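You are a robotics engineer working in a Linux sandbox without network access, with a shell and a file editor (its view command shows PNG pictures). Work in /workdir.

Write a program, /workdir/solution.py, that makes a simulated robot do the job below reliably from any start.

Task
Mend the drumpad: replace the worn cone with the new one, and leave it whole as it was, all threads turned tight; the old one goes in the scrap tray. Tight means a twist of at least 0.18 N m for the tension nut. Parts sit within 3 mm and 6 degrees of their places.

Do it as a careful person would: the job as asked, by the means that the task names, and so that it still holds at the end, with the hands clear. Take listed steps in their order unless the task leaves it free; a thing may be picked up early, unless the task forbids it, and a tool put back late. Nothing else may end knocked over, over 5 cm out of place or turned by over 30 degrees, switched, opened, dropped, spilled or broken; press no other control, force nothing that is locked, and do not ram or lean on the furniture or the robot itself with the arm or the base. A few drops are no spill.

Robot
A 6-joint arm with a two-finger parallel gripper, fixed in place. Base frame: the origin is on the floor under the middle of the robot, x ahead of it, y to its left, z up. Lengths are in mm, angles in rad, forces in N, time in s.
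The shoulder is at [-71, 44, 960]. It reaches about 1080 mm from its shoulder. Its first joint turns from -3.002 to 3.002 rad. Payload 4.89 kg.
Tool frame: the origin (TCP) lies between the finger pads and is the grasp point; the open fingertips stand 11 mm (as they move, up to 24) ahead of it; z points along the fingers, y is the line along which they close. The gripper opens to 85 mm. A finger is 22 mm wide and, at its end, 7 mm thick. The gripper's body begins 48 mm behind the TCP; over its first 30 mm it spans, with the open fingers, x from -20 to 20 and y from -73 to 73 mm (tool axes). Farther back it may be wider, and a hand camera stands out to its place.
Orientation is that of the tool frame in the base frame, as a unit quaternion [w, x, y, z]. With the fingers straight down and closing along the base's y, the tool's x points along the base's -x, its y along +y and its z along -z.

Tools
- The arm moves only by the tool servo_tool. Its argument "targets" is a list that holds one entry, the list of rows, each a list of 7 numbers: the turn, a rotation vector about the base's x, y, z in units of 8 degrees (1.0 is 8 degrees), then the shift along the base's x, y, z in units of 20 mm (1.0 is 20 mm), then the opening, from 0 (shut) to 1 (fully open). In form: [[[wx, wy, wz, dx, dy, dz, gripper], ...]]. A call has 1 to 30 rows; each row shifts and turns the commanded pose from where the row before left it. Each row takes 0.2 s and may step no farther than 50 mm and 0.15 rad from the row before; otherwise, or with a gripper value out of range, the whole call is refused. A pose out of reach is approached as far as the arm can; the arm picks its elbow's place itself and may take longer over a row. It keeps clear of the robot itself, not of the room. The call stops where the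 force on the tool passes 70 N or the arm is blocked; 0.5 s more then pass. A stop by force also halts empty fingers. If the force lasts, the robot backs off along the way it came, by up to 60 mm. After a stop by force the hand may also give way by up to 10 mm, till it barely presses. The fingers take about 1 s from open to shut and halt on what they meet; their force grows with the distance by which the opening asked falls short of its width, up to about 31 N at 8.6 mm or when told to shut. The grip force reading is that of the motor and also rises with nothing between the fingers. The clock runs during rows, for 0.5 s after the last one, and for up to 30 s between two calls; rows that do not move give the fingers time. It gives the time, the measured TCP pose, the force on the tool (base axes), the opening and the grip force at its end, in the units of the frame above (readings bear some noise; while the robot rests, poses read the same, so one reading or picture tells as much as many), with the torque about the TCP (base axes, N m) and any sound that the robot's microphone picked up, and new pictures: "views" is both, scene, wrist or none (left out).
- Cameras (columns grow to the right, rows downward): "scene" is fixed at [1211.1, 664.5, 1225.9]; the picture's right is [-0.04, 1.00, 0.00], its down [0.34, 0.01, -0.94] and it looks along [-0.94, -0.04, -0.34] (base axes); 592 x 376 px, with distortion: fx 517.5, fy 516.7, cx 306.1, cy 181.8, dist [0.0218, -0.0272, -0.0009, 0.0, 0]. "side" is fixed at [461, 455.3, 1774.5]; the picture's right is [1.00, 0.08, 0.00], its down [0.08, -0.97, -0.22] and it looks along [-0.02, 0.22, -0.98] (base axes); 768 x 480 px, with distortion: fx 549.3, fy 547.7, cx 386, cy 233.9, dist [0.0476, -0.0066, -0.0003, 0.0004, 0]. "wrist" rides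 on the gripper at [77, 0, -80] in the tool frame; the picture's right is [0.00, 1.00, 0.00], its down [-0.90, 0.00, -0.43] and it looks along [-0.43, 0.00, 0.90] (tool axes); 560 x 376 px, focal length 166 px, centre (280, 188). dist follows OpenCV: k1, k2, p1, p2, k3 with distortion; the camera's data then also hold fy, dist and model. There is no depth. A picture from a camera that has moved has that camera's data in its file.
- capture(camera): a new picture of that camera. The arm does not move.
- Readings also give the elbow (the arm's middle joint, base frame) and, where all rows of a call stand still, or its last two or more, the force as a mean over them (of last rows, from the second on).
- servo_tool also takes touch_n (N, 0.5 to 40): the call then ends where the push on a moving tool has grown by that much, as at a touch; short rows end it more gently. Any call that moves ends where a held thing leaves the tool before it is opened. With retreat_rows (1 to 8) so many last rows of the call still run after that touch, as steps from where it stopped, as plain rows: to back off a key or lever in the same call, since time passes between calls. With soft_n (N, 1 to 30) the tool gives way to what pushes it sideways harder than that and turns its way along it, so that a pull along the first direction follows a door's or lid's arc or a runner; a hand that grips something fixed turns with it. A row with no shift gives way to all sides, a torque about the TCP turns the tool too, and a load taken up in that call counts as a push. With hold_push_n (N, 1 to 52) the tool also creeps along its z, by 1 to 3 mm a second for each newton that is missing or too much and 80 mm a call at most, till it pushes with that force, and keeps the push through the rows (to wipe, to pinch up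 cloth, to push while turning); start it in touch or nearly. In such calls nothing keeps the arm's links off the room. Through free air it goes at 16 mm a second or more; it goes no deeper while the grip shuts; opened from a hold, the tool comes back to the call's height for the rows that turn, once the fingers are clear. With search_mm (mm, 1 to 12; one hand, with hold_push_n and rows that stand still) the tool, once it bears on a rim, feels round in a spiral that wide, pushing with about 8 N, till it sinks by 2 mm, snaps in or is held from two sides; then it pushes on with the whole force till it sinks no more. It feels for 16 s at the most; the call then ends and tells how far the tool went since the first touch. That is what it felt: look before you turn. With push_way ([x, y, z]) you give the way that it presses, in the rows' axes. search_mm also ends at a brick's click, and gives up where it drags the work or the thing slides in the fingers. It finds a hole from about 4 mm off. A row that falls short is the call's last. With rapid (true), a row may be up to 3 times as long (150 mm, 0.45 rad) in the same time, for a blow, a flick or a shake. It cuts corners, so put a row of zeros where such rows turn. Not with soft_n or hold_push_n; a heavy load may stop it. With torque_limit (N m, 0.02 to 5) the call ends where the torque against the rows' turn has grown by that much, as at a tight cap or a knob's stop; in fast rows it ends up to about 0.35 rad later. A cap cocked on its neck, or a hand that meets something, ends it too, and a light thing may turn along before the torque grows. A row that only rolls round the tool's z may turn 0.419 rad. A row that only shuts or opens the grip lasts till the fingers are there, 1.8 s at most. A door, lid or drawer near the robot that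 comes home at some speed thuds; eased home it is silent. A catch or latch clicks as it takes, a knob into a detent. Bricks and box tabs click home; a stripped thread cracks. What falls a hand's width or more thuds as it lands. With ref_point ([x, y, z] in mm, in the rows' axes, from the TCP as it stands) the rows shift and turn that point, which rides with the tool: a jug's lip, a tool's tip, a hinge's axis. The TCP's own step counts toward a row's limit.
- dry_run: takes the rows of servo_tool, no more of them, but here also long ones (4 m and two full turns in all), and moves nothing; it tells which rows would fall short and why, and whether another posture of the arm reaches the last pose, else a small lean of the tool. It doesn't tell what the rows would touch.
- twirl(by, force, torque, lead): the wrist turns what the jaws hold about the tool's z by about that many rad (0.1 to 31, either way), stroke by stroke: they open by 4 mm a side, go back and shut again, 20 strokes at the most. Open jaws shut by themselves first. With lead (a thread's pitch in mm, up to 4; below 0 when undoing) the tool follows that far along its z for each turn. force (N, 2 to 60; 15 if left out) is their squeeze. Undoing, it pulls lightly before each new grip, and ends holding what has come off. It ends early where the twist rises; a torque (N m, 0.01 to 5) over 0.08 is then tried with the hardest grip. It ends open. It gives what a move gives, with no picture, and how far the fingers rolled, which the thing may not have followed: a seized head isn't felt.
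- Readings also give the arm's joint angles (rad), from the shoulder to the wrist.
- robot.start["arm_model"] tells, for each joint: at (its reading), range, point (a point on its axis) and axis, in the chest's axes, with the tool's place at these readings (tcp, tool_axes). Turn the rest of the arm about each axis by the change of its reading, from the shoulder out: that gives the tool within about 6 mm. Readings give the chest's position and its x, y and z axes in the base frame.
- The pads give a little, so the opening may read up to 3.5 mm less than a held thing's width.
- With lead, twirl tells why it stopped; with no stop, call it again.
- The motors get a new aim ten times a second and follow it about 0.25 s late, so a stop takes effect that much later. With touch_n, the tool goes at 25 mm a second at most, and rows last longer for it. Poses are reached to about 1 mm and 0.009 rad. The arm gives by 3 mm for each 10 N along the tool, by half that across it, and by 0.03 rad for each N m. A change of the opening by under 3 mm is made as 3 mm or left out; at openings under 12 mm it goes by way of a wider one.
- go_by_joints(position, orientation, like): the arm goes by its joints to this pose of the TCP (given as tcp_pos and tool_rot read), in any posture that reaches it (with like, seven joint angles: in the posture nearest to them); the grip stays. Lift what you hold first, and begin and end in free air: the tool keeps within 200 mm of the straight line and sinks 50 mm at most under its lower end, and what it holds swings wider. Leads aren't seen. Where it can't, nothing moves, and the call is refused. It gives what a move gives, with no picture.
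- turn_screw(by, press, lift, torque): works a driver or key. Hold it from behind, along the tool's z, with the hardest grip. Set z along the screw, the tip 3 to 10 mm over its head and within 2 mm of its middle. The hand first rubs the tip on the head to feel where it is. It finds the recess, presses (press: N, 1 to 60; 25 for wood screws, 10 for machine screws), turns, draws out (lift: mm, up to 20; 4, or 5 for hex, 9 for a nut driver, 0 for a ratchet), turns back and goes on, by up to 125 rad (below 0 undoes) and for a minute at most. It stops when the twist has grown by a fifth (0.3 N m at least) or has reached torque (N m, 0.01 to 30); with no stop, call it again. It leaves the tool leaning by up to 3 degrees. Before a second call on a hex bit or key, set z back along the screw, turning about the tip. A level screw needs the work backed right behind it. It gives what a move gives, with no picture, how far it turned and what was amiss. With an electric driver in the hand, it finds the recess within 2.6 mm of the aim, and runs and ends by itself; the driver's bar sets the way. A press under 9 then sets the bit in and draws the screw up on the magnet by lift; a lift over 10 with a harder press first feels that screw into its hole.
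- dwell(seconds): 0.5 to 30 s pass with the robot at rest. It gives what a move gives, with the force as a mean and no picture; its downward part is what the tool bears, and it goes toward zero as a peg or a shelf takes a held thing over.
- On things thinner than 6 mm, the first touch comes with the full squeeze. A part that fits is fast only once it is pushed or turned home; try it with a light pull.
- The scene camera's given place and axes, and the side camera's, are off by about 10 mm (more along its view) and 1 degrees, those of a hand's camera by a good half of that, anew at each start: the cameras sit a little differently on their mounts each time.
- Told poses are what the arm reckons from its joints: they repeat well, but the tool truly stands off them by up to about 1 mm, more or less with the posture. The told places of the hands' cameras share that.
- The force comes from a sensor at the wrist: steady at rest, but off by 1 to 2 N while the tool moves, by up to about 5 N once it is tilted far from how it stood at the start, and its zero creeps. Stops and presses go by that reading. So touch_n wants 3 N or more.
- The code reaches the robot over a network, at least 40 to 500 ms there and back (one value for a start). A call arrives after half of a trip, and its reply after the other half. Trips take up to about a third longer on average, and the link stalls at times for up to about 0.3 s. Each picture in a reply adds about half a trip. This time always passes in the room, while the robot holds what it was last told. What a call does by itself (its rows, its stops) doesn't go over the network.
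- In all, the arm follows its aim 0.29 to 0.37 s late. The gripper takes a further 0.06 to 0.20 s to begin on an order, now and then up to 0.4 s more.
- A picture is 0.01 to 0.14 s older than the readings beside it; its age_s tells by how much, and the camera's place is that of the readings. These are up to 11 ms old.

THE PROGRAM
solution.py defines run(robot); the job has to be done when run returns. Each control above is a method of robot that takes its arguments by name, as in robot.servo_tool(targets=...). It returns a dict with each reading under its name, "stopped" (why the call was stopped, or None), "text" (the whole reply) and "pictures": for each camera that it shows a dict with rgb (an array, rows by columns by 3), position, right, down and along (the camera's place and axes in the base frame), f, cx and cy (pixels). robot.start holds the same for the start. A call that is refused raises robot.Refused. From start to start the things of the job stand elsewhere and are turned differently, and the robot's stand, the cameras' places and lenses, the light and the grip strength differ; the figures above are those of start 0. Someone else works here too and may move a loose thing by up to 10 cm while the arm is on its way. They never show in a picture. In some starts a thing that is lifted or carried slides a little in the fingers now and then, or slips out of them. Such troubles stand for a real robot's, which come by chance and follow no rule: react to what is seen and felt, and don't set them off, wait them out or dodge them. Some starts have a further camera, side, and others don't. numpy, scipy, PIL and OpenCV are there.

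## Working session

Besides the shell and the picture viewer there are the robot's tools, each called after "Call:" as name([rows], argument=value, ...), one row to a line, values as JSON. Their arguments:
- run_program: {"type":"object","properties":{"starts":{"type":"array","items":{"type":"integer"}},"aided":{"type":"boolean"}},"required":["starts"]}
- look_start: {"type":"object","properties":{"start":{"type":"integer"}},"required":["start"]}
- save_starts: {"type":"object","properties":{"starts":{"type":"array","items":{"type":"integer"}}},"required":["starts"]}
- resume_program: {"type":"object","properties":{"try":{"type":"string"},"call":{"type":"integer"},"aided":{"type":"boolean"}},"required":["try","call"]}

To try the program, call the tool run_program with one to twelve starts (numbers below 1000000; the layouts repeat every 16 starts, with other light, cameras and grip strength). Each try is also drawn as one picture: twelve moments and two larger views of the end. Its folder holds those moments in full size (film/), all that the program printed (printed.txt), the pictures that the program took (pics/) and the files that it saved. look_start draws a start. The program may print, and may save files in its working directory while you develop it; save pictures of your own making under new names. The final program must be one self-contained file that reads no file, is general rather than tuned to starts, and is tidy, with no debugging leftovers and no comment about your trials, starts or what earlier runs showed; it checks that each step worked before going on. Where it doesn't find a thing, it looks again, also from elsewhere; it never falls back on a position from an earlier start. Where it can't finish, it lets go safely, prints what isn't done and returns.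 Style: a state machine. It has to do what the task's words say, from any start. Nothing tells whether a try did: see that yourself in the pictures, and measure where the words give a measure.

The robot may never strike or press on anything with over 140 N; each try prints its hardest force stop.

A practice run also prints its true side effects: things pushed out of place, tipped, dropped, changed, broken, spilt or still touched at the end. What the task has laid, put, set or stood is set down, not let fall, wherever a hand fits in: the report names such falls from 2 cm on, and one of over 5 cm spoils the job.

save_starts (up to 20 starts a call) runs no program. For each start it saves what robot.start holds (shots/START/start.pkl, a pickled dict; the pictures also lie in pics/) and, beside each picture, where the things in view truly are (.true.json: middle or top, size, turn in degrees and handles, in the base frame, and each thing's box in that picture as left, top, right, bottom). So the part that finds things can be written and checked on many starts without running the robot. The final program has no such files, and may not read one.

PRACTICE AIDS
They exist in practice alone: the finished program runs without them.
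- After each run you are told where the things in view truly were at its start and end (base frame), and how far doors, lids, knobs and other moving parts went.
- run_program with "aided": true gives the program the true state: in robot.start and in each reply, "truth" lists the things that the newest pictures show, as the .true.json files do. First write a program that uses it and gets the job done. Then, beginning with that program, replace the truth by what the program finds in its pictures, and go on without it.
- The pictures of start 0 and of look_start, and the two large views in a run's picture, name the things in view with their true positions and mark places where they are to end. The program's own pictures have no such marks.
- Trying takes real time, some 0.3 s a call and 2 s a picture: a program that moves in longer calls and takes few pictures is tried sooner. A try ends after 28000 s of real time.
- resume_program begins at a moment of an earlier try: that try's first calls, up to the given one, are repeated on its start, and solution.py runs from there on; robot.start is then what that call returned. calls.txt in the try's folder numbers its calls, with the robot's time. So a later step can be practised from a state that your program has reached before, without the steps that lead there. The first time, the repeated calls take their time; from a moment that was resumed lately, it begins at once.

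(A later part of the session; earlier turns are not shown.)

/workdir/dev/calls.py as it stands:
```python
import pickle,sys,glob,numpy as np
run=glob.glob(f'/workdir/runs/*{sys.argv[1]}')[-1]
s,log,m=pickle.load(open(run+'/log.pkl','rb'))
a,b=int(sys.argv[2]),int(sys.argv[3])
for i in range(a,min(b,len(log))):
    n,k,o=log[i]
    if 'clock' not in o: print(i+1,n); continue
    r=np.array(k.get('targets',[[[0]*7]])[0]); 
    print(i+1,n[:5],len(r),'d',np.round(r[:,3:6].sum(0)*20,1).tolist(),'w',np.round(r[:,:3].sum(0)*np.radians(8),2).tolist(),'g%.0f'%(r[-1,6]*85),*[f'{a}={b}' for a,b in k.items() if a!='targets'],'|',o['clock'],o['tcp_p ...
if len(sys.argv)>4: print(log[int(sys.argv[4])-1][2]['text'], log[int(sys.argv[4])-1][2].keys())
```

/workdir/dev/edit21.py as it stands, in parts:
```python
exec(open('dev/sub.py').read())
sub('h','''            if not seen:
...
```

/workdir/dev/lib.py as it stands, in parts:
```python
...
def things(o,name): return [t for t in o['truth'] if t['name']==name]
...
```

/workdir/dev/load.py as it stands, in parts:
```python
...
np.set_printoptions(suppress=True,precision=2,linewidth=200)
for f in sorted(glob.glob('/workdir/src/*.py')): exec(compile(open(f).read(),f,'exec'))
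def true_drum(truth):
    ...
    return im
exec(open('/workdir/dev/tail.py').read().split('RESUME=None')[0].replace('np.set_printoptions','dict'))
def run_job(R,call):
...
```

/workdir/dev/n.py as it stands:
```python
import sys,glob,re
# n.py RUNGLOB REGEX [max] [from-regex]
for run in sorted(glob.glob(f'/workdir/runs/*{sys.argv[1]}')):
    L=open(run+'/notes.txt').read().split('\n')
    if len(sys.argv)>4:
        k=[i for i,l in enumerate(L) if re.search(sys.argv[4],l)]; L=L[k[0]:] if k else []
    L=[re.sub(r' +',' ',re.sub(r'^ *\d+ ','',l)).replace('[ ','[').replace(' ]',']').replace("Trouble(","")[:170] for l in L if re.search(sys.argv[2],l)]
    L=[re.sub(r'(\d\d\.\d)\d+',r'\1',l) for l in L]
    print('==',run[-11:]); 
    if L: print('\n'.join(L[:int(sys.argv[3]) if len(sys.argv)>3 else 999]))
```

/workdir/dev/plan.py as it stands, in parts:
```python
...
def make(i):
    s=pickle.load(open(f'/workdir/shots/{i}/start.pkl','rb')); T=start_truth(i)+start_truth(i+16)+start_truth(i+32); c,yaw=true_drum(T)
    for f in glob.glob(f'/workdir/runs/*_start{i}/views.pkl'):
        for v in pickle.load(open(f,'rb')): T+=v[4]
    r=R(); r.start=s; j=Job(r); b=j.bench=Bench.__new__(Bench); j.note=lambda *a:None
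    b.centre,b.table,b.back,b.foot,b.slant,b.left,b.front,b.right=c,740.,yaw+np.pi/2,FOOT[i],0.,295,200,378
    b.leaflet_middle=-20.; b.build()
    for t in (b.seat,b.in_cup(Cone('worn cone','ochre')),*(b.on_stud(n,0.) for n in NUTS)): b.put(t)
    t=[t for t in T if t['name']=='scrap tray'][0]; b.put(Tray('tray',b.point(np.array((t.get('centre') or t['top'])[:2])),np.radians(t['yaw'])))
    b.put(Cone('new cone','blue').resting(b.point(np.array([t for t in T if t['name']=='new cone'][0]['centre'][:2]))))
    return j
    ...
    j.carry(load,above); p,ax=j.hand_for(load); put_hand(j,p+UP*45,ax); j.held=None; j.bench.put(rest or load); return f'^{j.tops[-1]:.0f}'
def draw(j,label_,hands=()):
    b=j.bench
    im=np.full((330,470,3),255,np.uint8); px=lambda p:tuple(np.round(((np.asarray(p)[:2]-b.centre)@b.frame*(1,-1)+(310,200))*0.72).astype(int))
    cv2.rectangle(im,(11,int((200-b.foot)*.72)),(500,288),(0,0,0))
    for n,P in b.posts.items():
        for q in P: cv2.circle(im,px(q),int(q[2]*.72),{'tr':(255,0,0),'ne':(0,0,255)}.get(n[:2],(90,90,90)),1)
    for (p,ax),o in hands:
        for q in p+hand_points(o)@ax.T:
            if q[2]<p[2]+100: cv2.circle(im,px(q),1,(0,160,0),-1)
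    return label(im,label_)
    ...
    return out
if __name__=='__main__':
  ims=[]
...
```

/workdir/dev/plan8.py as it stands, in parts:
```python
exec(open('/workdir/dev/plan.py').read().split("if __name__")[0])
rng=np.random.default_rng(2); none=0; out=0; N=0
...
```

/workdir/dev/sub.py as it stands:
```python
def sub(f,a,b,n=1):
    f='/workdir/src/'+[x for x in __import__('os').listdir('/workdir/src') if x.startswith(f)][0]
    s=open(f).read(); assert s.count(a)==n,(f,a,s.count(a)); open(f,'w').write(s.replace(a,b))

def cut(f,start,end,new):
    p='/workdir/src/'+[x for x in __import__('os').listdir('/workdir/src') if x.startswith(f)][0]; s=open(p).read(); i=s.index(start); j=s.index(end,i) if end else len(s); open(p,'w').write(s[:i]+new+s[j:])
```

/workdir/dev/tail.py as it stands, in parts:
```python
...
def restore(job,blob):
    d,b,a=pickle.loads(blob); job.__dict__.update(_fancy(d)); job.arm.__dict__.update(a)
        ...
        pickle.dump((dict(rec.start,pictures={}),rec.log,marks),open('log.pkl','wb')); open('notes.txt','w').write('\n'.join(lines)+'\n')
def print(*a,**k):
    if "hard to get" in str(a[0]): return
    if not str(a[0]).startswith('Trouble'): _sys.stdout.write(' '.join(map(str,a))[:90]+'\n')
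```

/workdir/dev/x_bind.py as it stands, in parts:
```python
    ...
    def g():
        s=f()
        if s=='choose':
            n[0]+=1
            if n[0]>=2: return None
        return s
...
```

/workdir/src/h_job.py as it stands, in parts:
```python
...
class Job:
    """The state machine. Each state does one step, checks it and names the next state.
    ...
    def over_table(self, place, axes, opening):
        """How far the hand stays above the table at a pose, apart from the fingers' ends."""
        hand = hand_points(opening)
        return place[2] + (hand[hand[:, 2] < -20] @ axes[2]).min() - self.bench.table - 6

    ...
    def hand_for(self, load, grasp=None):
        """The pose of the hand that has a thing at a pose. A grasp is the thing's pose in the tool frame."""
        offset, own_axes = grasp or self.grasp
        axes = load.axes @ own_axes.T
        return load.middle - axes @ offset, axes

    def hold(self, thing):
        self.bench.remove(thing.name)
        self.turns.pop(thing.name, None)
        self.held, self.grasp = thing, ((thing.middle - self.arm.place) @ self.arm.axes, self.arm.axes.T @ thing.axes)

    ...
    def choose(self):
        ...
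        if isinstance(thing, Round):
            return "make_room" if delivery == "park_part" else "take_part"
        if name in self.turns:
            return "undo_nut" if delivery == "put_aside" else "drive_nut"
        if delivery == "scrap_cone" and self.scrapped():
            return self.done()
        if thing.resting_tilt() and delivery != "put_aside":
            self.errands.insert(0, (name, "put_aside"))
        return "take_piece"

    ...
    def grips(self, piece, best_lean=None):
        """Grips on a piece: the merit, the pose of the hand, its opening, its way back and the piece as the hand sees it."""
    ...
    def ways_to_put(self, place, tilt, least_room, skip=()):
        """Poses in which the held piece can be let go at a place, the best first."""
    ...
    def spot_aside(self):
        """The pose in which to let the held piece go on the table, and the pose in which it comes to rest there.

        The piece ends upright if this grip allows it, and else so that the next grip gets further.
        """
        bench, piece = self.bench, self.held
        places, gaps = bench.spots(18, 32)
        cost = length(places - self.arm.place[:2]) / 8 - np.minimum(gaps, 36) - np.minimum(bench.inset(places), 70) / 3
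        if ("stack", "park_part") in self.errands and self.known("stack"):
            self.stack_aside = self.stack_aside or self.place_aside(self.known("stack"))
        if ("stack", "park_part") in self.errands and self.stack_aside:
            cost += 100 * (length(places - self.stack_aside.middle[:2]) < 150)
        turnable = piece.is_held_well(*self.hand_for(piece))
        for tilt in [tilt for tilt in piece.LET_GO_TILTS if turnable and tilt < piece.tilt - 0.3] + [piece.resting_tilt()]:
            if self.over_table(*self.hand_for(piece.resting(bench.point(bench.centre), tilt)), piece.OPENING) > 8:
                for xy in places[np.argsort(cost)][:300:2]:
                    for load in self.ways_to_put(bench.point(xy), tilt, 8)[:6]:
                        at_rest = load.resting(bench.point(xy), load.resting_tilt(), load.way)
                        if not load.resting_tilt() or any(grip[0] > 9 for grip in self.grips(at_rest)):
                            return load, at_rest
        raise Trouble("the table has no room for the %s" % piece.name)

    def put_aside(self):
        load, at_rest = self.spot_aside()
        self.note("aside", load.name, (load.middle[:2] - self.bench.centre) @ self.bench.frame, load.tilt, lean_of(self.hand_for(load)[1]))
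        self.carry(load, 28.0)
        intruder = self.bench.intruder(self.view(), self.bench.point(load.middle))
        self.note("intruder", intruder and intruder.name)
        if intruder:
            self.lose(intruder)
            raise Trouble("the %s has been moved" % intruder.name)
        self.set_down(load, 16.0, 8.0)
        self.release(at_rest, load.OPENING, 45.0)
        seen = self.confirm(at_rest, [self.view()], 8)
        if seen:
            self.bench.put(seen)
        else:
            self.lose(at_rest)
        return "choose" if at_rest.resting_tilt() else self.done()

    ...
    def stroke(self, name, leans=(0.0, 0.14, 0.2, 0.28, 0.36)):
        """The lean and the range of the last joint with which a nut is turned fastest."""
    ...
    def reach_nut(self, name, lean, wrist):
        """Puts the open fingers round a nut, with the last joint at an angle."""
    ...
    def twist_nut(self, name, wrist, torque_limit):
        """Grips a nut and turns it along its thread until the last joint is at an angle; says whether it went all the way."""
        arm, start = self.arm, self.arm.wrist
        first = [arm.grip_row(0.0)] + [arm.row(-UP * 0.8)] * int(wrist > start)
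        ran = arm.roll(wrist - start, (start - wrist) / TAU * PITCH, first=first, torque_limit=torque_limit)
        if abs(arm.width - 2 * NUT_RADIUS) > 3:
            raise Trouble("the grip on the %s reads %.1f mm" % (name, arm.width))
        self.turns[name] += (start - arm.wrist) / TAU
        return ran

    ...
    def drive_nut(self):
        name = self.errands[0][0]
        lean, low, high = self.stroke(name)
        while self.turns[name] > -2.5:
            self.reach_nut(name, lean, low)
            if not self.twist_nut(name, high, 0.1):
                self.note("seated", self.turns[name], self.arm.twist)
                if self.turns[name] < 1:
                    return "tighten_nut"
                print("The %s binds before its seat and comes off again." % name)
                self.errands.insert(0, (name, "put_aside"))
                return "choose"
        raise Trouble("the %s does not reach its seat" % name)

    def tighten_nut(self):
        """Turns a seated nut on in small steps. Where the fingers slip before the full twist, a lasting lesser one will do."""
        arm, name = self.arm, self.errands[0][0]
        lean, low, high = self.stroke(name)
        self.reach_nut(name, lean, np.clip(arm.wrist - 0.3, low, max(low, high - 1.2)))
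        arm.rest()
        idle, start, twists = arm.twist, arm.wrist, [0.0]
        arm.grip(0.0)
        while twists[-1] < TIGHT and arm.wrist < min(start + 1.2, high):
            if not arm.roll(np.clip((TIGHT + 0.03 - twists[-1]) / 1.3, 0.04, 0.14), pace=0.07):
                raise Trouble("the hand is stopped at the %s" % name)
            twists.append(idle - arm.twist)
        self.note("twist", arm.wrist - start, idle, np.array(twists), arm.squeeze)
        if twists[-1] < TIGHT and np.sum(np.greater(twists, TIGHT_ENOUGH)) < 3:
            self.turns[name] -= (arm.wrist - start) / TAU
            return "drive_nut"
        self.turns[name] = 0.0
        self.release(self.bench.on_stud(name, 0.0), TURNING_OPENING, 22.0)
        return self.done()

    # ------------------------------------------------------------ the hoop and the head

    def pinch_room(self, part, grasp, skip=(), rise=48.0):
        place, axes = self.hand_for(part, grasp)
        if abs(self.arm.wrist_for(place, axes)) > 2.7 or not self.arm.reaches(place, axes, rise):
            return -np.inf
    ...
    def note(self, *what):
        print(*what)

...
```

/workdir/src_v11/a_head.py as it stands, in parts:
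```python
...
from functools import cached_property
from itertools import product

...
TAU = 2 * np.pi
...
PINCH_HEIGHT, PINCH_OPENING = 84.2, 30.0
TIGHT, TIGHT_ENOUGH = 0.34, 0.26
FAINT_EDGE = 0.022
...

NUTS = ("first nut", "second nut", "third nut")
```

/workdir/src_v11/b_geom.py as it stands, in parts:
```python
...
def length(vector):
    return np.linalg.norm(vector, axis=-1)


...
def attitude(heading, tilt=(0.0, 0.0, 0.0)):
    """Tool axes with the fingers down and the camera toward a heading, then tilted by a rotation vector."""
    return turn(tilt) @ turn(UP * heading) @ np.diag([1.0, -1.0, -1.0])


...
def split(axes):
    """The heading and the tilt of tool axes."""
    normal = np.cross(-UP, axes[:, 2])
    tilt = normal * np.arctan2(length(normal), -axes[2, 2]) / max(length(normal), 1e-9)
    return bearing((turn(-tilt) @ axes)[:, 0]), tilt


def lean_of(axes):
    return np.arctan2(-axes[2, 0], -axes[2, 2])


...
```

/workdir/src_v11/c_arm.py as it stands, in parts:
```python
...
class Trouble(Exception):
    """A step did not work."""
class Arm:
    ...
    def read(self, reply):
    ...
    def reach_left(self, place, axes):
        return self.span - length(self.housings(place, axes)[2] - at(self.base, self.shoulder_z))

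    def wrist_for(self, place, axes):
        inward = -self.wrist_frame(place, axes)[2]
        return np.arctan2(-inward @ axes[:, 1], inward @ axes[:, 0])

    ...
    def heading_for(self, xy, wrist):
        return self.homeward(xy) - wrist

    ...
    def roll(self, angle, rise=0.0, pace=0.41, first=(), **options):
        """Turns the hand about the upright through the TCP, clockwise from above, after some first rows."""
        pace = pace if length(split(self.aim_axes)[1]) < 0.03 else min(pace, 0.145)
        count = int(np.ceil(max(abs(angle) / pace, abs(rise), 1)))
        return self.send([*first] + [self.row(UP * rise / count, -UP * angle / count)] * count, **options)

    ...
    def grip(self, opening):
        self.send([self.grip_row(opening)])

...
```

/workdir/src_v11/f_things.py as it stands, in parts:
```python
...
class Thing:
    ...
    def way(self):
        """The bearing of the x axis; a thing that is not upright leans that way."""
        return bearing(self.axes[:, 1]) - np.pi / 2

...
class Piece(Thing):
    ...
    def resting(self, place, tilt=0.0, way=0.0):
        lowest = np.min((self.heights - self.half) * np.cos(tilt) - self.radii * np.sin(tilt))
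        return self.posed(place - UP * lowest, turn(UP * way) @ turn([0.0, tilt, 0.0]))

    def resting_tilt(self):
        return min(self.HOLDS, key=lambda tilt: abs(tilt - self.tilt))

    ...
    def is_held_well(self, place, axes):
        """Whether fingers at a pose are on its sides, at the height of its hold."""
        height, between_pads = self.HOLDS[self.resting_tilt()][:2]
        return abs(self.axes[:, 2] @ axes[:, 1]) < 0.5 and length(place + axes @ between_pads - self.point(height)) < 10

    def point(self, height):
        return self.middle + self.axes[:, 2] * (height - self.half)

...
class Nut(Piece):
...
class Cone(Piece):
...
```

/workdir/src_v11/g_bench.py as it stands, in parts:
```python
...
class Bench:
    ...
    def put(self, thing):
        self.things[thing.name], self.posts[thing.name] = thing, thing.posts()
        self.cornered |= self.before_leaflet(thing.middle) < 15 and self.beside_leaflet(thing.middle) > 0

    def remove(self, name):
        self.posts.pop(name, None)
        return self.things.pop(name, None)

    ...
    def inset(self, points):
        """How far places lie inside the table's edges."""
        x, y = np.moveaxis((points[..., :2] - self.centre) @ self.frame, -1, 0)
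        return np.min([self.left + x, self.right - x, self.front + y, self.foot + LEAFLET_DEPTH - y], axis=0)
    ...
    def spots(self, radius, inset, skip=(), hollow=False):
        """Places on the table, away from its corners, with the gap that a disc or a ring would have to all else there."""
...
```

View /workdir/v/m.png

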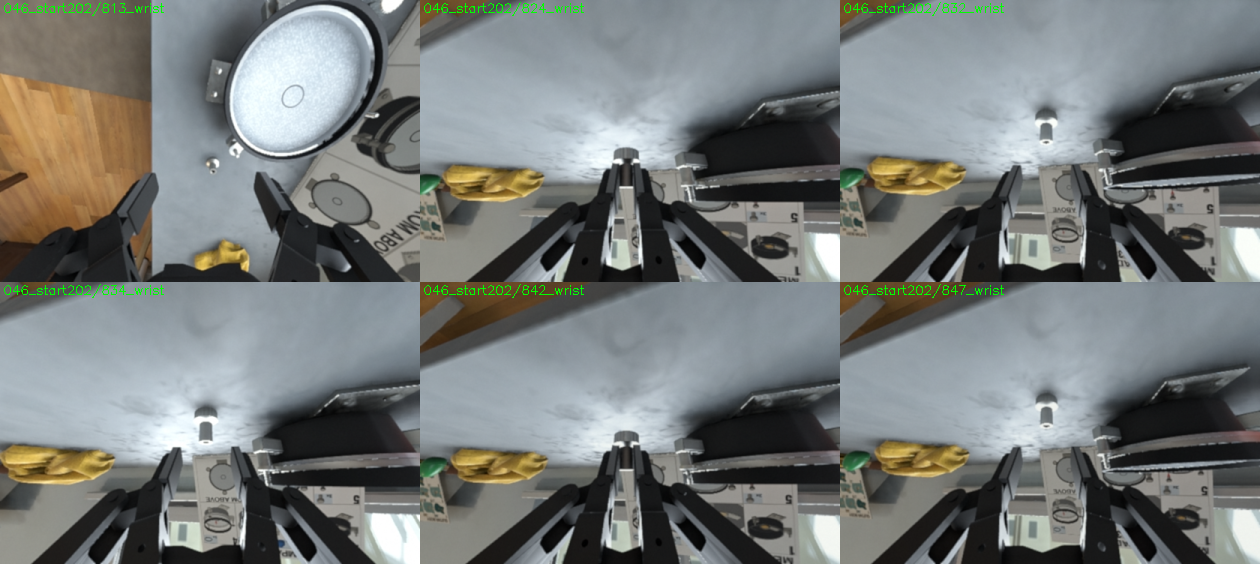

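```bash
cd /workdir && cat dev/load.py | head -20; cat > dev/u1.py <<'EOF'
import pickle,sys,glob
src=''.join(open(f).read() for f in sorted(glob.glob('/workdir/src/*.py')))
exec(src); exec(open('/workdir/dev/tail.py').read().split('def print')[0])
class R: pass
def job_at(run,state,nth=0):
    start,log,marks=pickle.load(open(f'/workdir/runs/{run}/log.pkl','rb'))
    r=R(); r.start=start; j=Job(r); restore(j,[m for m in marks if m[0]==state][nth][2]); j.note=lambda *a:None
    return j
def put_hand(j,p,ax):
    a=j.arm; a.place=a.aim=np.array(p); a.axes=a.aim_axes=ax; a.wrist=a.wrist_for(p,ax)
if __name__=='__main__':
    j=job_at('047_start202','take_piece',-1); b=j.bench
    nut=Nut('third nut').resting(b.point(np.array([478.,794.])),np.pi); b.put(nut)
    m,p,ax,op,back,pc=max(j.grips(nut),key=lambda g:g[0]); print(m,lean_of(ax),pc.tilt,pc.way)
    put_hand(j,p,ax); j.hold(pc); j.arm.width=13
    print('well',pc.is_held_well(*j.hand_for(pc)))
    for tilt in (0,0.1,1.55):
        print(tilt,j.over_table(*j.hand_for(pc.resting(b.point(b.centre),tilt)),46),lean_of(j.hand_for(pc.resting(b.point(b.centre),tilt))[1]))
    places,gaps=b.spots(18,32); cost=length(places-j.arm.place[:2])/8-np.minimum(gaps,36)-np.minimum(b.inset(places),70)/3
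    print(len(places)); n=0
    for k,xy in enumerate(places[np.argsort(cost)][::2]):
        ws=j.ways_to_put(b.point(xy),1.55,8)
        best=[max([g[0] for g in j.grips(w.resting(b.point(xy),w.resting_tilt(),w.way))],default=-99) for w in ws]
        if ws and max(best)>3 and n<25: n+=1; print(k,np.round((xy-b.centre)@b.frame),len(ws),np.round(best,1))
    load,rest=j.spot_aside(); print(load.tilt,load.middle)
EOF
time python dev/u1.py
```

```text
import glob,pickle,json,numpy as np,cv2,time
np.set_printoptions(suppress=True,precision=2,linewidth=200)
for f in sorted(glob.glob('/workdir/src/*.py')): exec(compile(open(f).read(),f,'exec'))
def true_drum(truth):
    h=[t for t in truth if t['name']=='mesh head']
    if not h: return None
    c=np.array(h[0]['centre'][:2]); y=np.radians(h[0]['yaw'])
    return c,y
def start_truth(i):
    out=[]
    for f in glob.glob(f'/workdir/shots/{i}/pics/*.true.json'): out+=json.load(open(f))['things']
    return out
def pic_of(path):
    j=json.load(open(path.replace('.png','.json'))); 
    d={k:(np.array(v) if isinstance(v,list) else v) for k,v in j.items()}
    d['rgb']=cv2.imread(path)[...,::-1].copy(); return d
def sheet(ims,cols,out='/workdir/v/a.png'):
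    ims=[np.ascontiguousarray(i if i.ndim==3 else np.dstack([i]*3)).clip(0,255).astype(np.uint8) for i in ims]
    h=max(i.shape[0] for i in ims); w=max(i.shape[1] for i in ims)
    ims=[cv2.copyMakeBorder(i,0,h-i.shape[0]+2,0,w-i.shape[1]+2,0) for i in ims]
13.997567448899547 0.7 3.141592653589793 -0.8052165819780834
well True
0 -189.56860666087277 -2.441592653589793
0.1 -178.40243957860469 -2.3415926535897933
1.55 27.094914907717566 -0.891592653589793
992
0 [  85. -127.] 6 [ 5.4  5.3 -1.2 -5.  -1.5 -1.5]
1 [  92. -134.] 6 [ 5.4  5.3  5.3 -1.6 -1.5 -1.5]
2 [ 106. -120.] 5 [ 5.4  5.3 -1.1 -1.8 -6.4]
3 [  99. -113.] 5 [ 5.4  1.2 -4.9 -1.7 -1.5]
4 [  85. -141.] 6 [ 5.4  5.3  5.3  1.7 -1.5 -1.5]
5 [ 113. -113.] 4 [  5.3  -4.3  -5.  -11.8]
6 [  85. -113.] 5 [  5.4  -2.  -10.9 -13.7  -2.8]
7 [  99. -141.] 6 [5.4 5.3 5.3 5.3 1.6 2.5]
9 [ 134. -120.] 5 [-11.9   5.3   5.2  -0.4   1.4]
10 [ 113. -141.] 5 [5.3 5.3 5.3 5.2 5.2]
12 [ 134. -134.] 6 [-10.5   5.3   5.3   5.2   5.2   5. ]
13 [ 141. -113.] 5 [-5.9 -5.8  3.7 -3.4 -2.2]
14 [  71. -141.] 6 [ 2.5  2.7  5.3 -1.3 -1.5 -1.5]
15 [ 155. -127.] 6 [-5.9 -5.8 -5.8  5.2  5.2  5.1]
17 [ 127. -142.] 6 [5.3 5.3 5.3 5.2 5.2 5.1]
19 [ 106. -106.] 5 [  5.4  -3.3  -6.3 -13.9 -15.3]
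24 [  99. -156.] 7 [6.4 5.3 5.3 5.3 5.2 5.2 5.1]
25 [  71. -156.] 7 [ 5.4  5.3  5.3  5.3  3.8 -0.4  1.2]
26 [ 163. -134.] 5 [-5.8 -5.8 -2.1  5.2  5.1]
30 [ 134. -149.] 6 [-6.   5.3  5.3  5.2  5.2  5.1]
32 [ 113. -156.] 6 [5.3 5.3 5.3 5.2 5.2 5.1]
39 [  78. -163.] 7 [5.4 6.4 5.3 5.3 5.2 5.2 5.1]
45 [  64. -163.] 7 [5.4 5.3 5.3 5.3 5.2 3.9 4. ]
47 [  56. -156.] 8 [ 5.4  5.4  4.2  2.6  5.2  1.6 -1.5 -1.5]
53 [ 163. -149.] 5 [-5.8 -5.8  5.2  5.2  5.1]
3.141592653589793 [479.042 792.279 757.4  ]
real	2m9.992s
user	2m10.052s
sys	0m0.072s
```

```bash
cd /workdir && nproc && cat > dev/edit22.py <<'EOF'
exec(open('dev/sub.py').read())
cut('h','''        turnable = piece.is_held_well(*self.hand_for(piece))''','''    def put_aside(self):''','''        turnable = piece.is_held_well(*self.hand_for(piece))
        for tilt in [tilt for tilt in piece.LET_GO_TILTS if turnable and tilt < piece.tilt - 0.3] + [piece.resting_tilt()]:
            if self.over_table(*self.hand_for(piece.resting(bench.point(bench.centre), tilt)), piece.OPENING) > 8:
                if poses := self.best_lay(places[np.argsort(cost)][:300:2], tilt):
                    return poses
        raise Trouble("the table has no room for the %s" % piece.name)

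    def best_lay(self, places, tilt):
        """The first poses at some places that leave the piece upright or easy to take, else the best that will do, or None."""
        options = [(0.0, None)]
        for place in self.bench.point(places):
            for load in self.ways_to_put(place, tilt, 8)[:6]:
                at_rest = load.resting(place, load.resting_tilt(), load.way)
                merit = max((grip[0] for grip in self.grips(at_rest)), default=0.0) if load.resting_tilt() else np.inf
                if merit > 9:
                    return load, at_rest
                options.append((merit, (load, at_rest)))
        return max(options, key=lambda option: option[0])[1]

''')
sub('h','''        """Grips a nut and turns it along its thread until the last joint is at an angle; says whether it went all the way."""
        arm, start = self.arm, self.arm.wrist
''','''        """Grips a nut and turns it along its thread until the last joint is at an angle; says whether it went all the way.

        The zero of the twist's reading wanders while a leaning hand turns, so the limit grows with the lean.
        """
        arm, start = self.arm, self.arm.wrist
        torque_limit += 0.5 * abs(lean_of(arm.axes))
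''')
cut('h','''                self.note("seated", self.turns[name], self.arm.twist)''','''        raise Trouble("the %s does not reach its seat" % name)''','''                self.note("seated", self.turns[name], self.arm.twist)
                return "tighten_nut"
''')
cut('h','''    def tighten_nut(self):''','''        self.turns[name] = 0.0
        self.release''','''    def tighten_nut(self):
        """Turns a nut on in small steps, with steady readings: it is tight, or binds before its seat, or still runs freely.

        Where the fingers slip before the full twist, a lasting lesser one will do.
        """
        arm, name = self.arm, self.errands[0][0]
        lean, low, high = self.stroke(name)
        self.reach_nut(name, lean, np.clip(arm.wrist - 0.3, low, max(low, high - 1.2)))
        arm.rest()
        early = self.turns[name] > 1
        idle, start, twists, limit = arm.twist, arm.wrist, [0.0], BINDING if early else TIGHT
        arm.grip(0.0)
        while twists[-1] < limit and arm.wrist < min(start + 1.2, high):
            if not arm.roll(np.clip((limit + 0.03 - twists[-1]) / 1.3, 0.04, 0.14), pace=0.07):
                raise Trouble("the hand is stopped at the %s" % name)
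            twists.append(idle - arm.twist)
        self.note("twist", arm.wrist - start, idle, np.array(twists), arm.squeeze)
        self.turns[name] -= (arm.wrist - start) / TAU
        if twists[-1] < limit and np.sum(np.greater(twists, TIGHT_ENOUGH)) < 3:
            return "drive_nut"
        if early:
            print("The %s binds before its seat and comes off again." % name)
            self.errands.insert(0, (name, "put_aside"))
            return "choose"
''')
sub('a','TIGHT, TIGHT_ENOUGH = 0.34, 0.26','TIGHT, TIGHT_ENOUGH, BINDING = 0.34, 0.26, 0.18')
EOF
cat dev/sub.py; python dev/edit22.py; diff src_v11/h_job.py src/h_job.py; cat runs/032_start190/printed.txt; python dev/n.py 029_start172 'seated|twist|start_nut|down .* nut|searched|stroke' 60
```

```text
2
def sub(f,a,b,n=1):
    f='/workdir/src/'+[x for x in __import__('os').listdir('/workdir/src') if x.startswith(f)][0]
    s=open(f).read(); assert s.count(a)==n,(f,a,s.count(a)); open(f,'w').write(s.replace(a,b))

def cut(f,start,end,new):
    p='/workdir/src/'+[x for x in __import__('os').listdir('/workdir/src') if x.startswith(f)][0]; s=open(p).read(); i=s.index(start); j=s.index(end,i) if end else len(s); open(p,'w').write(s[:i]+new+s[j:])
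398c398
<                 yield side, piece.way, 5, opening, [lean for lean in leans if lean > -0.4]
---
>                 yield side, piece.way, 8, opening, [lean for lean in leans if lean > -0.4]
532a533
>                 self.failed_grips.pop()
581,585c582,583
<                 for xy in places[np.argsort(cost)][:300:2]:
<                     for load in self.ways_to_put(bench.point(xy), tilt, 8)[:6]:
<                         at_rest = load.resting(bench.point(xy), load.resting_tilt(), load.way)
<                         if not load.resting_tilt() or any(grip[0] > 9 for grip in self.grips(at_rest)):
<                             return load, at_rest
---
>                 if poses := self.best_lay(places[np.argsort(cost)][:300:2], tilt):
>                     return poses
587a586,597
>     def best_lay(self, places, tilt):
>         """The first poses at some places that leave the piece upright or easy to take, else the best that will do, or None."""
>         options = [(0.0, None)]
>         for place in self.bench.point(places):
>             for load in self.ways_to_put(place, tilt, 8)[:6]:
>                 at_rest = load.resting(place, load.resting_tilt(), load.way)
>                 merit = max((grip[0] for grip in self.grips(at_rest)), default=0.0) if load.resting_tilt() else np.inf
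>                 if merit > 9:
>                     return load, at_rest
>                 options.append((merit, (load, at_rest)))
>         return max(options, key=lambda option: option[0])[1]
> 
676c686,689
<         """Grips a nut and turns it along its thread until the last joint is at an angle; says whether it went all the way."""
---
>         """Grips a nut and turns it along its thread until the last joint is at an angle; says whether it went all the way.
> 
>         The zero of the twist's reading wanders while a leaning hand turns, so the limit grows with the lean.
>         """
677a691
>         torque_limit += 0.5 * abs(lean_of(arm.axes))
728,732c742
<                 if self.turns[name] < 1:
<                     return "tighten_nut"
<                 print("The %s binds before its seat and comes off again." % name)
<                 self.errands.insert(0, (name, "put_aside"))
<                 return "choose"
---
>                 return "tighten_nut"
736c746,749
<         """Turns a seated nut on in small steps. Where the fingers slip before the full twist, a lasting lesser one will do."""
---
>         """Turns a nut on in small steps, with steady readings: it is tight, or binds before its seat, or still runs freely.
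> 
>         Where the fingers slip before the full twist, a lasting lesser one will do.
>         """
741c754,755
<         idle, start, twists = arm.twist, arm.wrist, [0.0]
---
>         early = self.turns[name] > 1
>         idle, start, twists, limit = arm.twist, arm.wrist, [0.0], BINDING if early else TIGHT
743,744c757,758
<         while twists[-1] < TIGHT and arm.wrist < min(start + 1.2, high):
<             if not arm.roll(np.clip((TIGHT + 0.03 - twists[-1]) / 1.3, 0.04, 0.14), pace=0.07):
---
>         while twists[-1] < limit and arm.wrist < min(start + 1.2, high):
>             if not arm.roll(np.clip((limit + 0.03 - twists[-1]) / 1.3, 0.04, 0.14), pace=0.07):
748,749c762,763
<         if twists[-1] < TIGHT and np.sum(np.greater(twists, TIGHT_ENOUGH)) < 3:
<             self.turns[name] -= (arm.wrist - start) / TAU
---
>         self.turns[name] -= (arm.wrist - start) / TAU
>         if twists[-1] < limit and np.sum(np.greater(twists, TIGHT_ENOUGH)) < 3:
750a765,768
>         if early:
>             print("The %s binds before its seat and comes off again." % name)
>             self.errands.insert(0, (name, "put_aside"))
>             return "choose"
Trouble in tighten_nut: the hand is stopped at the third nut.
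The third nut binds before its seat and comes off again.
The drumpad is mended.
== 29_start172
#20 stroke first nut 0.0 -2.85 2.85
#54 down first nut True [-0.021 0.411 -1.3] 25.5
#57 stroke second nut 0.0 -2.85 2.85
#87 down second nut True [-0.327 0.33 -0.9] 25.2
#90 stroke third nut 0.0 -2.85 2.85
#118 down third nut True [-0.13 0.164 -0.8] 25.2
#727 > start_nut third nut
#733 down third nut True [-0.586 -0.83 -0.199] 25.2
#754 seated -0.026 0.29
#776 seated 5.998 0.15
#776 stroke third nut 0.0 -2.85 2.85
#807 down third nut True [0.394 -0.568 -1.1] 25.2
#818 > start_nut third nut
#822 down third nut True [0.014 -0.089 0.201] 25.5
#852 seated -0.008 0.15
#859 twist 0.417 0.01 [0. 0.17 0.23 0.33 0.39] 37.0
#867 > start_nut second nut
#873 down second nut True [0.255 -0.083 8.2] 25.2
#874 searched [0.555 -0.683 0.1]
#898 seated 0.019 0.11
#910 twist 0.552 0.02 [0. 0.17 0.32 0.24 0.19 0.38] 36.6
#917 > start_nut first nut
#923 down first nut True [0.107 -0.606 8.501] 25.5
#924 searched [-0.293 -1.006 0.201]
#946 seated -0.009 0.15
#957 twist 0.581 0.02 [0. 0.28 0.32 0.28 0.2 0.13 0.44] 36.7
```

```bash
cd /workdir && python dev/n.py 029_start172 '.' 400 '#754' | head -14 | cut -c1-150; python dev/calls.py 029_start172 752 764 | cut -c1-260
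```

```text
== 29_start172
#754 seated -0.026 0.29
#754 > tighten_nut third nut
#754 !!! tighten_nut Traceback (most recent call last):
 File "solution.py", line 2053, in wrapped
 try: return f()
 ~^^
 File "solution.py", line 1753, in tighten_nut
 self.reach_nut(name, lean, np.clip(arm.wrist - 0.3, low, max(low, high - 1.2)))
 ~~~~~~~~~~~~~~^^^^^^^^^^^^^^^^^^^^^^^^^^^^^^^^^^^^^^^^^^^^^^^^^^^^^^^^^^^^^^^^^
 File "solution.py", line 1677, in reach_nut
 arm.roll(wrist - arm.wrist, place[2] - arm.aim[2], first=[arm.grip_row(TURNING_OPENING)])
 ~~~~~~~~^^^^^^^^^^^^^^^^^^^^^^^^^^^^^^^^^^^^^^^^^^^^^^^^^^^^^^^^^^^^^^^^^^^^^^^^^^^^^^^^^
 File "solution.py", line 258, in roll
753 servo 15 d [0.0, 0.0, 1.8] w [0.0, 0.0, 5.71] g40 | 1702.4 [461.3, 814.0, 843.0] F [1.1, -0.3, 0.7] T -0.03 w 39.9 0.0 q6 -2.85  
754 servo 16 d [0.0, 0.0, -1.7] w [0.0, 0.0, -5.7] g0 torque_limit=0.1 | 1706.2 [461.5, 813.7, 842.3] F [0.5, -0.4, 0.6] T -0.29 w 24.8 36.5 q6 -0.56 stopped in row 10: the torque grew by the amount asked; the  
755 servo 2 d [0.0, 0.0, 0.0] w [0.0, 0.0, 0.0] g40 | 1707.8 [461.4, 813.7, 842.3] F [0.6, -0.2, 0.7] T -0.02 w 39.9 0.1 q6 -0.58  
756 servo 1 d [0.0, 0.0, 0.0] w [0.0, 0.0, 0.0] g54 | 1709.1 [461.4, 813.7, 842.3] F [0.6, -0.1, 0.8] T -0.03 w 53.9 0.1 q6 -0.58  
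757 servo 7 d [0.0, 0.0, 28.0] w [0.0, 0.0, 0.0] g54 touch_n=15.0 | 1711.1 [461.6, 813.9, 870.9] F [0.4, -0.9, 0.8] T -0.03 w 53.9 0.0 q6 -0.58  
758 servo 1 d [0.0, 0.0, 0.0] w [0.0, 0.0, 0.0] g54 | 1712.2 [461.6, 813.8, 870.9] F [0.3, -0.9, 0.8] T -0.03 w 53.9 0.0 q6 -0.58  
759 servo 1 d [-0.3, 0.2, 4.1] w [-0.0, -0.0, 0.02] g40 touch_n=25.0 | 1713.7 [461.6, 813.7, 875.3] F [0.6, -0.2, 0.6] T -0.04 w 39.9 0.1 q6 -0.61  
760 servo 1 d [-0.2, 0.1, -4.4] w [-0.0, -0.0, -0.02] g40 touch_n=25.0 | 1714.6 [460.6, 814.0, 870.6] F [0.6, -0.2, 0.9] T -0.02 w 39.9 0.1 q6 -0.58  
761 servo 1 d [0.2, -0.0, -0.1] w [-0.0, -0.0, -0.0] g40 touch_n=25.0 | 1715.4 [460.6, 813.9, 870.2] F [0.5, -0.4, 0.7] T -0.02 w 39.9 0.0 q6 -0.59  
762 servo 1 d [0.2, -0.0, 0.1] w [-0.0, -0.0, -0.0] g40 touch_n=25.0 | 1716.3 [461.3, 813.6, 869.8] F [0.7, -0.8, 0.9] T -0.01 w 39.9 0.1 q6 -0.58  
763 servo 6 d [0.0, 0.0, -25.8] w [0.0, 0.0, 0.0] g40 touch_n=6.0 | 1718.2 [461.7, 813.7, 844.8] F [0.6, -0.1, 1.4] T -0.02 w 39.9 0.1 q6 -0.58  
764 servo 1 d [0.0, 0.0, 0.0] w [0.0, 0.0, 0.0] g0 | 1719.6 [461.3, 813.8, 844.8] F [-2.0, -0.9, 2.0] T 0.0 w 25.2 36.5 q6 -0.58  
```

```bash
cd /workdir && cat > dev/seq.py <<'EOF'
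import glob,json,sys,numpy as np
fs=sorted(glob.glob(f'/workdir/runs/{sys.argv[1]}/pics/*_wrist.json'),key=lambda f:int(f.split('/')[-1].split('_')[0]))
CA=np.array([[0.0, 1.0, 0.0], [-0.903, 0.0, -0.43], [-0.43, 0.0, 0.903]]).T
for f in fs[8:]:
    c=json.load(open(f)); A=np.array([c['right'],c['down'],c['along']]).T@CA.T
    tcp=np.array(c['position'])-A@[77,0,-80]
    print(f.split('/')[-1].split('_')[0],*np.round(tcp).astype(int).tolist(),'%.1f'%np.arctan2(-A[2,0],-A[2,2]),end=' | ')
print()
EOF
python dev/seq.py 046_start211; python dev/seq.py 046_start203; python dev/n.py 047_start211 'aside|bench|stroke' 20;  python dev/n.py 047_start203 'down .* nut|searched|stroke' 20
```

```text
061 244 838 807 -0.0 | 067 244 839 823 -0.0 | 105 394 638 807 -0.0 | 111 394 638 823 -0.0 | 145 234 738 807 0.0 | 151 234 738 822 0.0 | 153 265 727 979 -0.0 | 156 266 727 980 -0.0 | 158 306 731 847 -0.0 | 164 306 732 860 -0.0 | 166 305 731 865 -0.0 | 176 542 762 889 -0.0 | 178 364 789 822 -0.0 | 186 277 625 837 0.0 | 192 277 625 832 0.0 | 194 181 791 801 -0.0 | 210 527 771 795 0.0 | 216 526 771 808 0.0 | 218 526 772 813 0.0 | 220 307 731 866 0.0 | 230 365 789 890 -0.0 | 232 233 739 801 0.0 | 280 394 639 801 -0.0 | 331 243 840 801 -0.0 | 380 276 626 979 -0.0 | 382 277 626 979 0.0 | 384 378 690 1079 0.0 | 
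061 134 666 807 0.0 | 067 134 666 824 0.0 | 105 314 566 808 -0.0 | 111 314 566 824 -0.0 | 141 445 705 807 -0.0 | 147 444 706 824 0.0 | 150 253 644 980 -0.0 | 152 253 645 980 0.0 | 154 236 657 848 -0.0 | 167 237 657 860 -0.0 | 169 237 658 867 0.0 | 180 401 835 890 0.0 | 182 436 789 799 0.0 | 191 435 787 815 0.0 | 193 434 787 820 0.0 | 204 402 835 890 0.0 | 206 295 716 823 -0.0 | 213 185 569 838 -0.0 | 218 185 569 832 -0.0 | 221 182 720 801 0.0 | 242 334 866 796 -0.0 | 248 333 867 807 -0.0 | 250 334 868 814 0.0 | 252 235 659 866 0.0 | 261 294 715 890 -0.0 | 264 445 706 801 0.0 | 309 315 566 801 -0.0 | 311 315 565 980 -0.0 | 313 315 565 980 0.0 | 316 379 549 890 0.0 | 318 379 550 890 -0.0 | 320 379 550 890 0.0 | 327 336 560 798 -0.3 | 332 336 560 814 -0.3 | 335 344 557 796 -0.8 | 342 318 559 810 0.5 | 349 318 558 827 0.5 | 351 323 565 801 -0.0 | 403 135 666 801 -0.0 | 419 314 857 805 -0.0 | 427 315 856 828 -0.0 | 429 228 665 980 0.0 | 431 228 665 980 0.0 | 433 316 855 801 0.0 | 479 186 569 980 0.0 | 481 185 569 981 0.0 | 483 309 617 1081 -0.0 | 
== 47_start211
#20 bench 740.2 181.0 0.05 296.0 200.0 378.0
#20 stroke first nut 0.0 -2.85 2.85
#46 > put_aside first nut
#46 aside first nut [-127.3 56.4] 0.0 -0.002
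#53 stroke second nut 0.0 -2.85 2.85
#76 > put_aside second nut
#76 aside second nut [-84.7 -127.3] 0.0 0.002
#83 stroke third nut 0.0 -2.85 2.85
#105 > put_aside third nut
#105 aside third nut [35.4 -162.6] 0.0 0.003
#114 > take_stock bench
#118 part aside [183.9 -127.1] []
#327 > take_stock bench
== 47_start203
#30 stroke first nut 0.0 -2.85 2.85
#75 down first nut True [-0.046 0.275 -0.9] 25.7
#78 stroke second nut 0.0 -2.85 2.85
#109 down second nut True [0.337 -0.367 -0.1] 25.7
#112 stroke third nut 0.0 -2.85 2.85
#139 down third nut True [0.159 0.221 -0.2] 25.2
#234 down third nut True [0.22 0.852 0.503] 25.2
#276 down second nut True [0.046 0.515 0.3] 24.7
#322 down first nut True [0.094 0.49 0.4] 25.2
```

```bash
cd /workdir && cat > dev/edit23.py <<'EOF'
exec(open('dev/sub.py').read())
sub('h','places[np.argsort(cost)][:300:2], tilt)','places[np.argsort(cost)][::2], tilt)')
cut('h','''        options = [(0.0, None)]
        for place in self.bench.point(places):''','''        return max(options, key=lambda option: option[0])[1]

    def put_aside''','''        loads = (load for place in self.bench.point(places) for load in self.ways_to_put(place, tilt, 8)[:6])
        options = [(0.0, None)]
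        for load in islice(loads, 600):
            at_rest = load.resting(self.bench.point(load.middle), load.resting_tilt(), load.way)
            merit = max((grip[0] for grip in self.grips(at_rest)), default=0.0) if load.resting_tilt() else np.inf
            if merit > 9:
                return load, at_rest
            options.append((merit, (load, at_rest)))
''')
sub('a','from itertools import product','from itertools import islice, product')
EOF
python dev/edit23.py; sed -n 50,90p dev/plan.py | cut -c1-220; cat > dev/u2.py <<'EOF'
import os; os.environ['OMP_NUM_THREADS']=os.environ['OPENBLAS_NUM_THREADS']='1'
import sys; ARGS=[int(a) for a in sys.argv[1:]]
code=open('/workdir/dev/plan.py').read(); exec(code[:code.index('def draw')])
for i in ARGS:
    rng=np.random.default_rng(i)
    for kind,tilt in (('nut',np.pi),('nut',np.pi),('nut',1.33),('nut',np.pi/2),('cone',np.pi/2),('cone',2.15)):
        j=make(i); b=j.bench; t0=time.process_time(); j.errands=[('third nut','start_nut')]
        name='third nut' if kind=='nut' else 'new cone'; b.remove(name); j.turns.pop(name,None)
        places,gaps=b.spots(18,32); ok=[p for p in places[gaps>20] if length(p-b.centre)<230 and j.arm.reach_left(b.point(p,30),attitude(0.))>-20]
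        xy=ok[rng.integers(len(ok))]
        pc=(Nut(name) if kind=='nut' else Cone(name,'blue')).resting(b.point(xy),tilt,rng.uniform(-3,3)); b.put(pc); out=[]
        put_hand(j,b.point(xy,150),attitude(j.arm.heading_for(xy,0.)))
        for k in range(7):
            gs=list(j.grips(b.things[name]))
            if not gs: out.append('NOGRIP'); break
            m,p,ax,op,back,pc=max(gs,key=lambda g:g[0]); put_hand(j,p,ax); j.hold(pc)
            try: load,rest=j.spot_aside()
            except Trouble as e: out.append('TROUBLE'); break
            put_hand(j,*j.hand_for(load)); j.held=None; b.put(rest); out.append(f'{m:.0f}/{lean_of(ax):.1f}>{rest.tilt:.1f}')
            if not rest.resting_tilt(): break
        else: out.append('LOOP')
        print(i,kind,'%.1f'%tilt,*out,'%.0fs'%(time.process_time()-t0),flush=True)
EOF
(timeout 560 python dev/u2.py 10 3 0 1 2 4 5 6 > v/u2a.txt 2>&1 &  timeout 560 python dev/u2.py 12 9 7 8 11 13 14 15 > v/u2b.txt 2>&1; wait); cat v/u2a.txt v/u2b.txt
```

```text
    p,ax=j.hand_for(b.seat,j.pinch_for(b.seat)); put_hand(j,p,ax); j.hold(b.seat); put_hand(j,p+UP*42,ax); j.arm.width=10
    out+=" room%.0f"%j.pinch_room(b.seat,j.grasp)+" ang%.0f"%np.degrees(wrap(bearing(p-b.seat.middle)-b.back)); h=j.place_aside(j.held); out+=f'\n    head {L(h.middle)} {np.degrees(wrap(h.way-b.back)):.0f}'+drop(j,h); j.
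    return out
if __name__=='__main__':
  ims=[]
  for i in range(16):
    t0=time.time(); j=make(i); b=j.bench; fake(j); out=f'{i}:'
    try:
        out+=to_parked(j); h=b.things['stack']
        ims.append(draw(j,i,[(j.hand_for(h),30)]))
        out+=' worn'+take(j,'worn cone')+drop(j,j.upright_at(b.things['tray'].middle+UP*4),above=60)
        out+=' new'+take(j,'new cone')+drop(j,j.upright_at(b.point(b.centre,21),('cup',)),above=40)
        p,ax=j.hand_for(h,j.pinch_for(h)); out+=' re%.0f'%np.degrees(wrap(bearing(p-h.middle)-h.way)); j.travel(p+UP*24,ax); put_hand(j,p,ax); j.hold(h); put_hand(j,p+UP*42,ax); j.arm.width=10; j.arm.opening=0; out+=f''+
        for n in NUTS[::-1]:
            out+=' '+take(j,n,j.stroke(n)[0]); lean=round(lean_of(j.hand_for(j.held)[1]),2); lean,lo,hi=j.stroke(n,(lean,)); ld=b.on_stud(n,6.); ld=ld.posed(ld.middle,j.turning_pose(n,lean,lo)[1]@j.grasp[1]); out+=drop(j
    except Trouble as e: out+=' TROUBLE '+str(e)
    print(out,'%.1fs'%(time.time()-t0))
  sheet(ims,4)
10 nut 3.1 14/0.7>1.6 9/-0.6>1.6 12/-0.7>0.0 7s
10 nut 3.1 14/0.7>1.6 9/-0.6>1.6 12/-0.7>0.0 10s
10 nut 1.3 6/-0.3>1.3 12/-0.7>0.0 1s
10 nut 1.6 2/-0.0>1.6 9/-0.6>1.6 14/-0.8>0.0 1s
10 cone 1.6 -1/-0.0>1.6 10/-0.6>0.0 7s
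10 cone 2.1 9/-0.6>1.6 12/-0.7>0.0 11s
3 nut 3.1 14/0.7>1.6 9/-0.6>1.6 14/-0.8>0.0 46s
3 nut 3.1 14/0.7>1.6 9/-0.6>1.6 14/-0.8>0.0 10s
3 nut 1.3 2/-0.0>0.0 0s
3 nut 1.6 11/-0.6>1.6 14/-0.8>0.0 0s
3 cone 1.6 -2/-0.0>1.6 10/-0.6>0.0 3s
3 cone 2.1 5/-0.3>1.6 10/-0.6>0.0 14s
0 nut 3.1 -1/0.3>3.1 11/0.7>1.6 10/-0.6>1.6 12/-0.7>0.0 49s
0 nut 3.1 14/0.7>1.6 6/-0.3>1.6 10/-0.6>1.6 11/-0.6>1.6 11/-0.6>1.6 11/-0.6>1.6 11/-0.6>1.6 LOOP 47s
0 nut 1.3 -3/-0.3>1.3 13/-0.8>0.0 1s
0 nut 1.6 6/-0.3>1.6 13/-0.8>0.0 4s
0 cone 1.6 -2/-0.0>1.6 10/-0.8>0.0 3s
0 cone 2.1 -6/-0.3>1.6 14/-0.8>0.0 50s
1 nut 3.1 14/0.7>1.6 9/-0.6>1.6 14/-0.8>0.0 34s
1 nut 3.1 14/0.7>1.6 13/-0.8>0.0 1s
1 nut 1.3 -3/-0.3>1.3 11/-0.6>0.0 3s
1 nut 1.6 2/-0.0>1.6 9/-0.6>1.6 12/-0.7>0.0 15s
1 cone 1.6 14/-0.8>0.0 0s
1 cone 2.1 -1/-0.0>1.6 11/-0.6>0.0 28s
2 nut 3.1 4/-0.0>3.1 11/0.7>1.6 12/-0.7>0.0 76s
2 nut 3.1 14/0.7>1.6 9/-0.6>1.6 14/-0.8>0.0 8s
2 nut 1.3 -2/-0.0>1.3 12/-0.7>0.0 1s
2 nut 1.6 6/-0.3>1.6 14/-0.8>0.0 0s
2 cone 1.6 -6/-0.3>1.6 10/-0.6>0.0 19s
2 cone 2.1 10/-0.9>0.0 1s
4 nut 3.1 9/0.6>1.6 11/-0.8>0.0 8s
4 nut 3.1 1/0.3>3.1 10/0.7>1.6 6/-0.3>1.6 13/-0.8>0.0 47s
4 nut 1.3 -36/-0.3>1.3 13/-0.8>0.0 22s
4 nut 1.6 14/-0.8>0.0 0s
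4 cone 1.6 -1/-0.0>1.6 10/-0.6>0.0 2s
12 nut 3.1 14/0.7>1.6 9/-0.6>1.6 12/-0.7>0.0 5s
12 nut 3.1 14/0.7>1.6 9/-0.6>1.6 12/-0.7>0.0 4s
12 nut 1.3 14/-0.8>0.0 0s
12 nut 1.6 -4/-0.3>1.6 14/-0.8>0.0 1s
12 cone 1.6 -9/0.5>1.6 9/-0.6>0.0 27s
12 cone 2.1 -2/-0.0>2.2 10/-0.9>0.0 253s
9 nut 3.1 14/0.7>1.6 10/-0.8>0.0 13s
9 nut 3.1 14/0.7>1.6 6/-0.3>1.6 10/-0.6>1.6 11/-0.6>1.6 11/-0.6>1.6 11/-0.6>1.6 11/-0.6>1.6 LOOP 44s
9 nut 1.3 -2/-0.0>1.3 11/-0.6>0.0 25s
9 nut 1.6 -6/0.3>1.6 11/-0.6>1.6 14/-0.8>0.0 7s
9 cone 1.6 -40/-0.3>1.6 10/-0.6>0.0 56s
```

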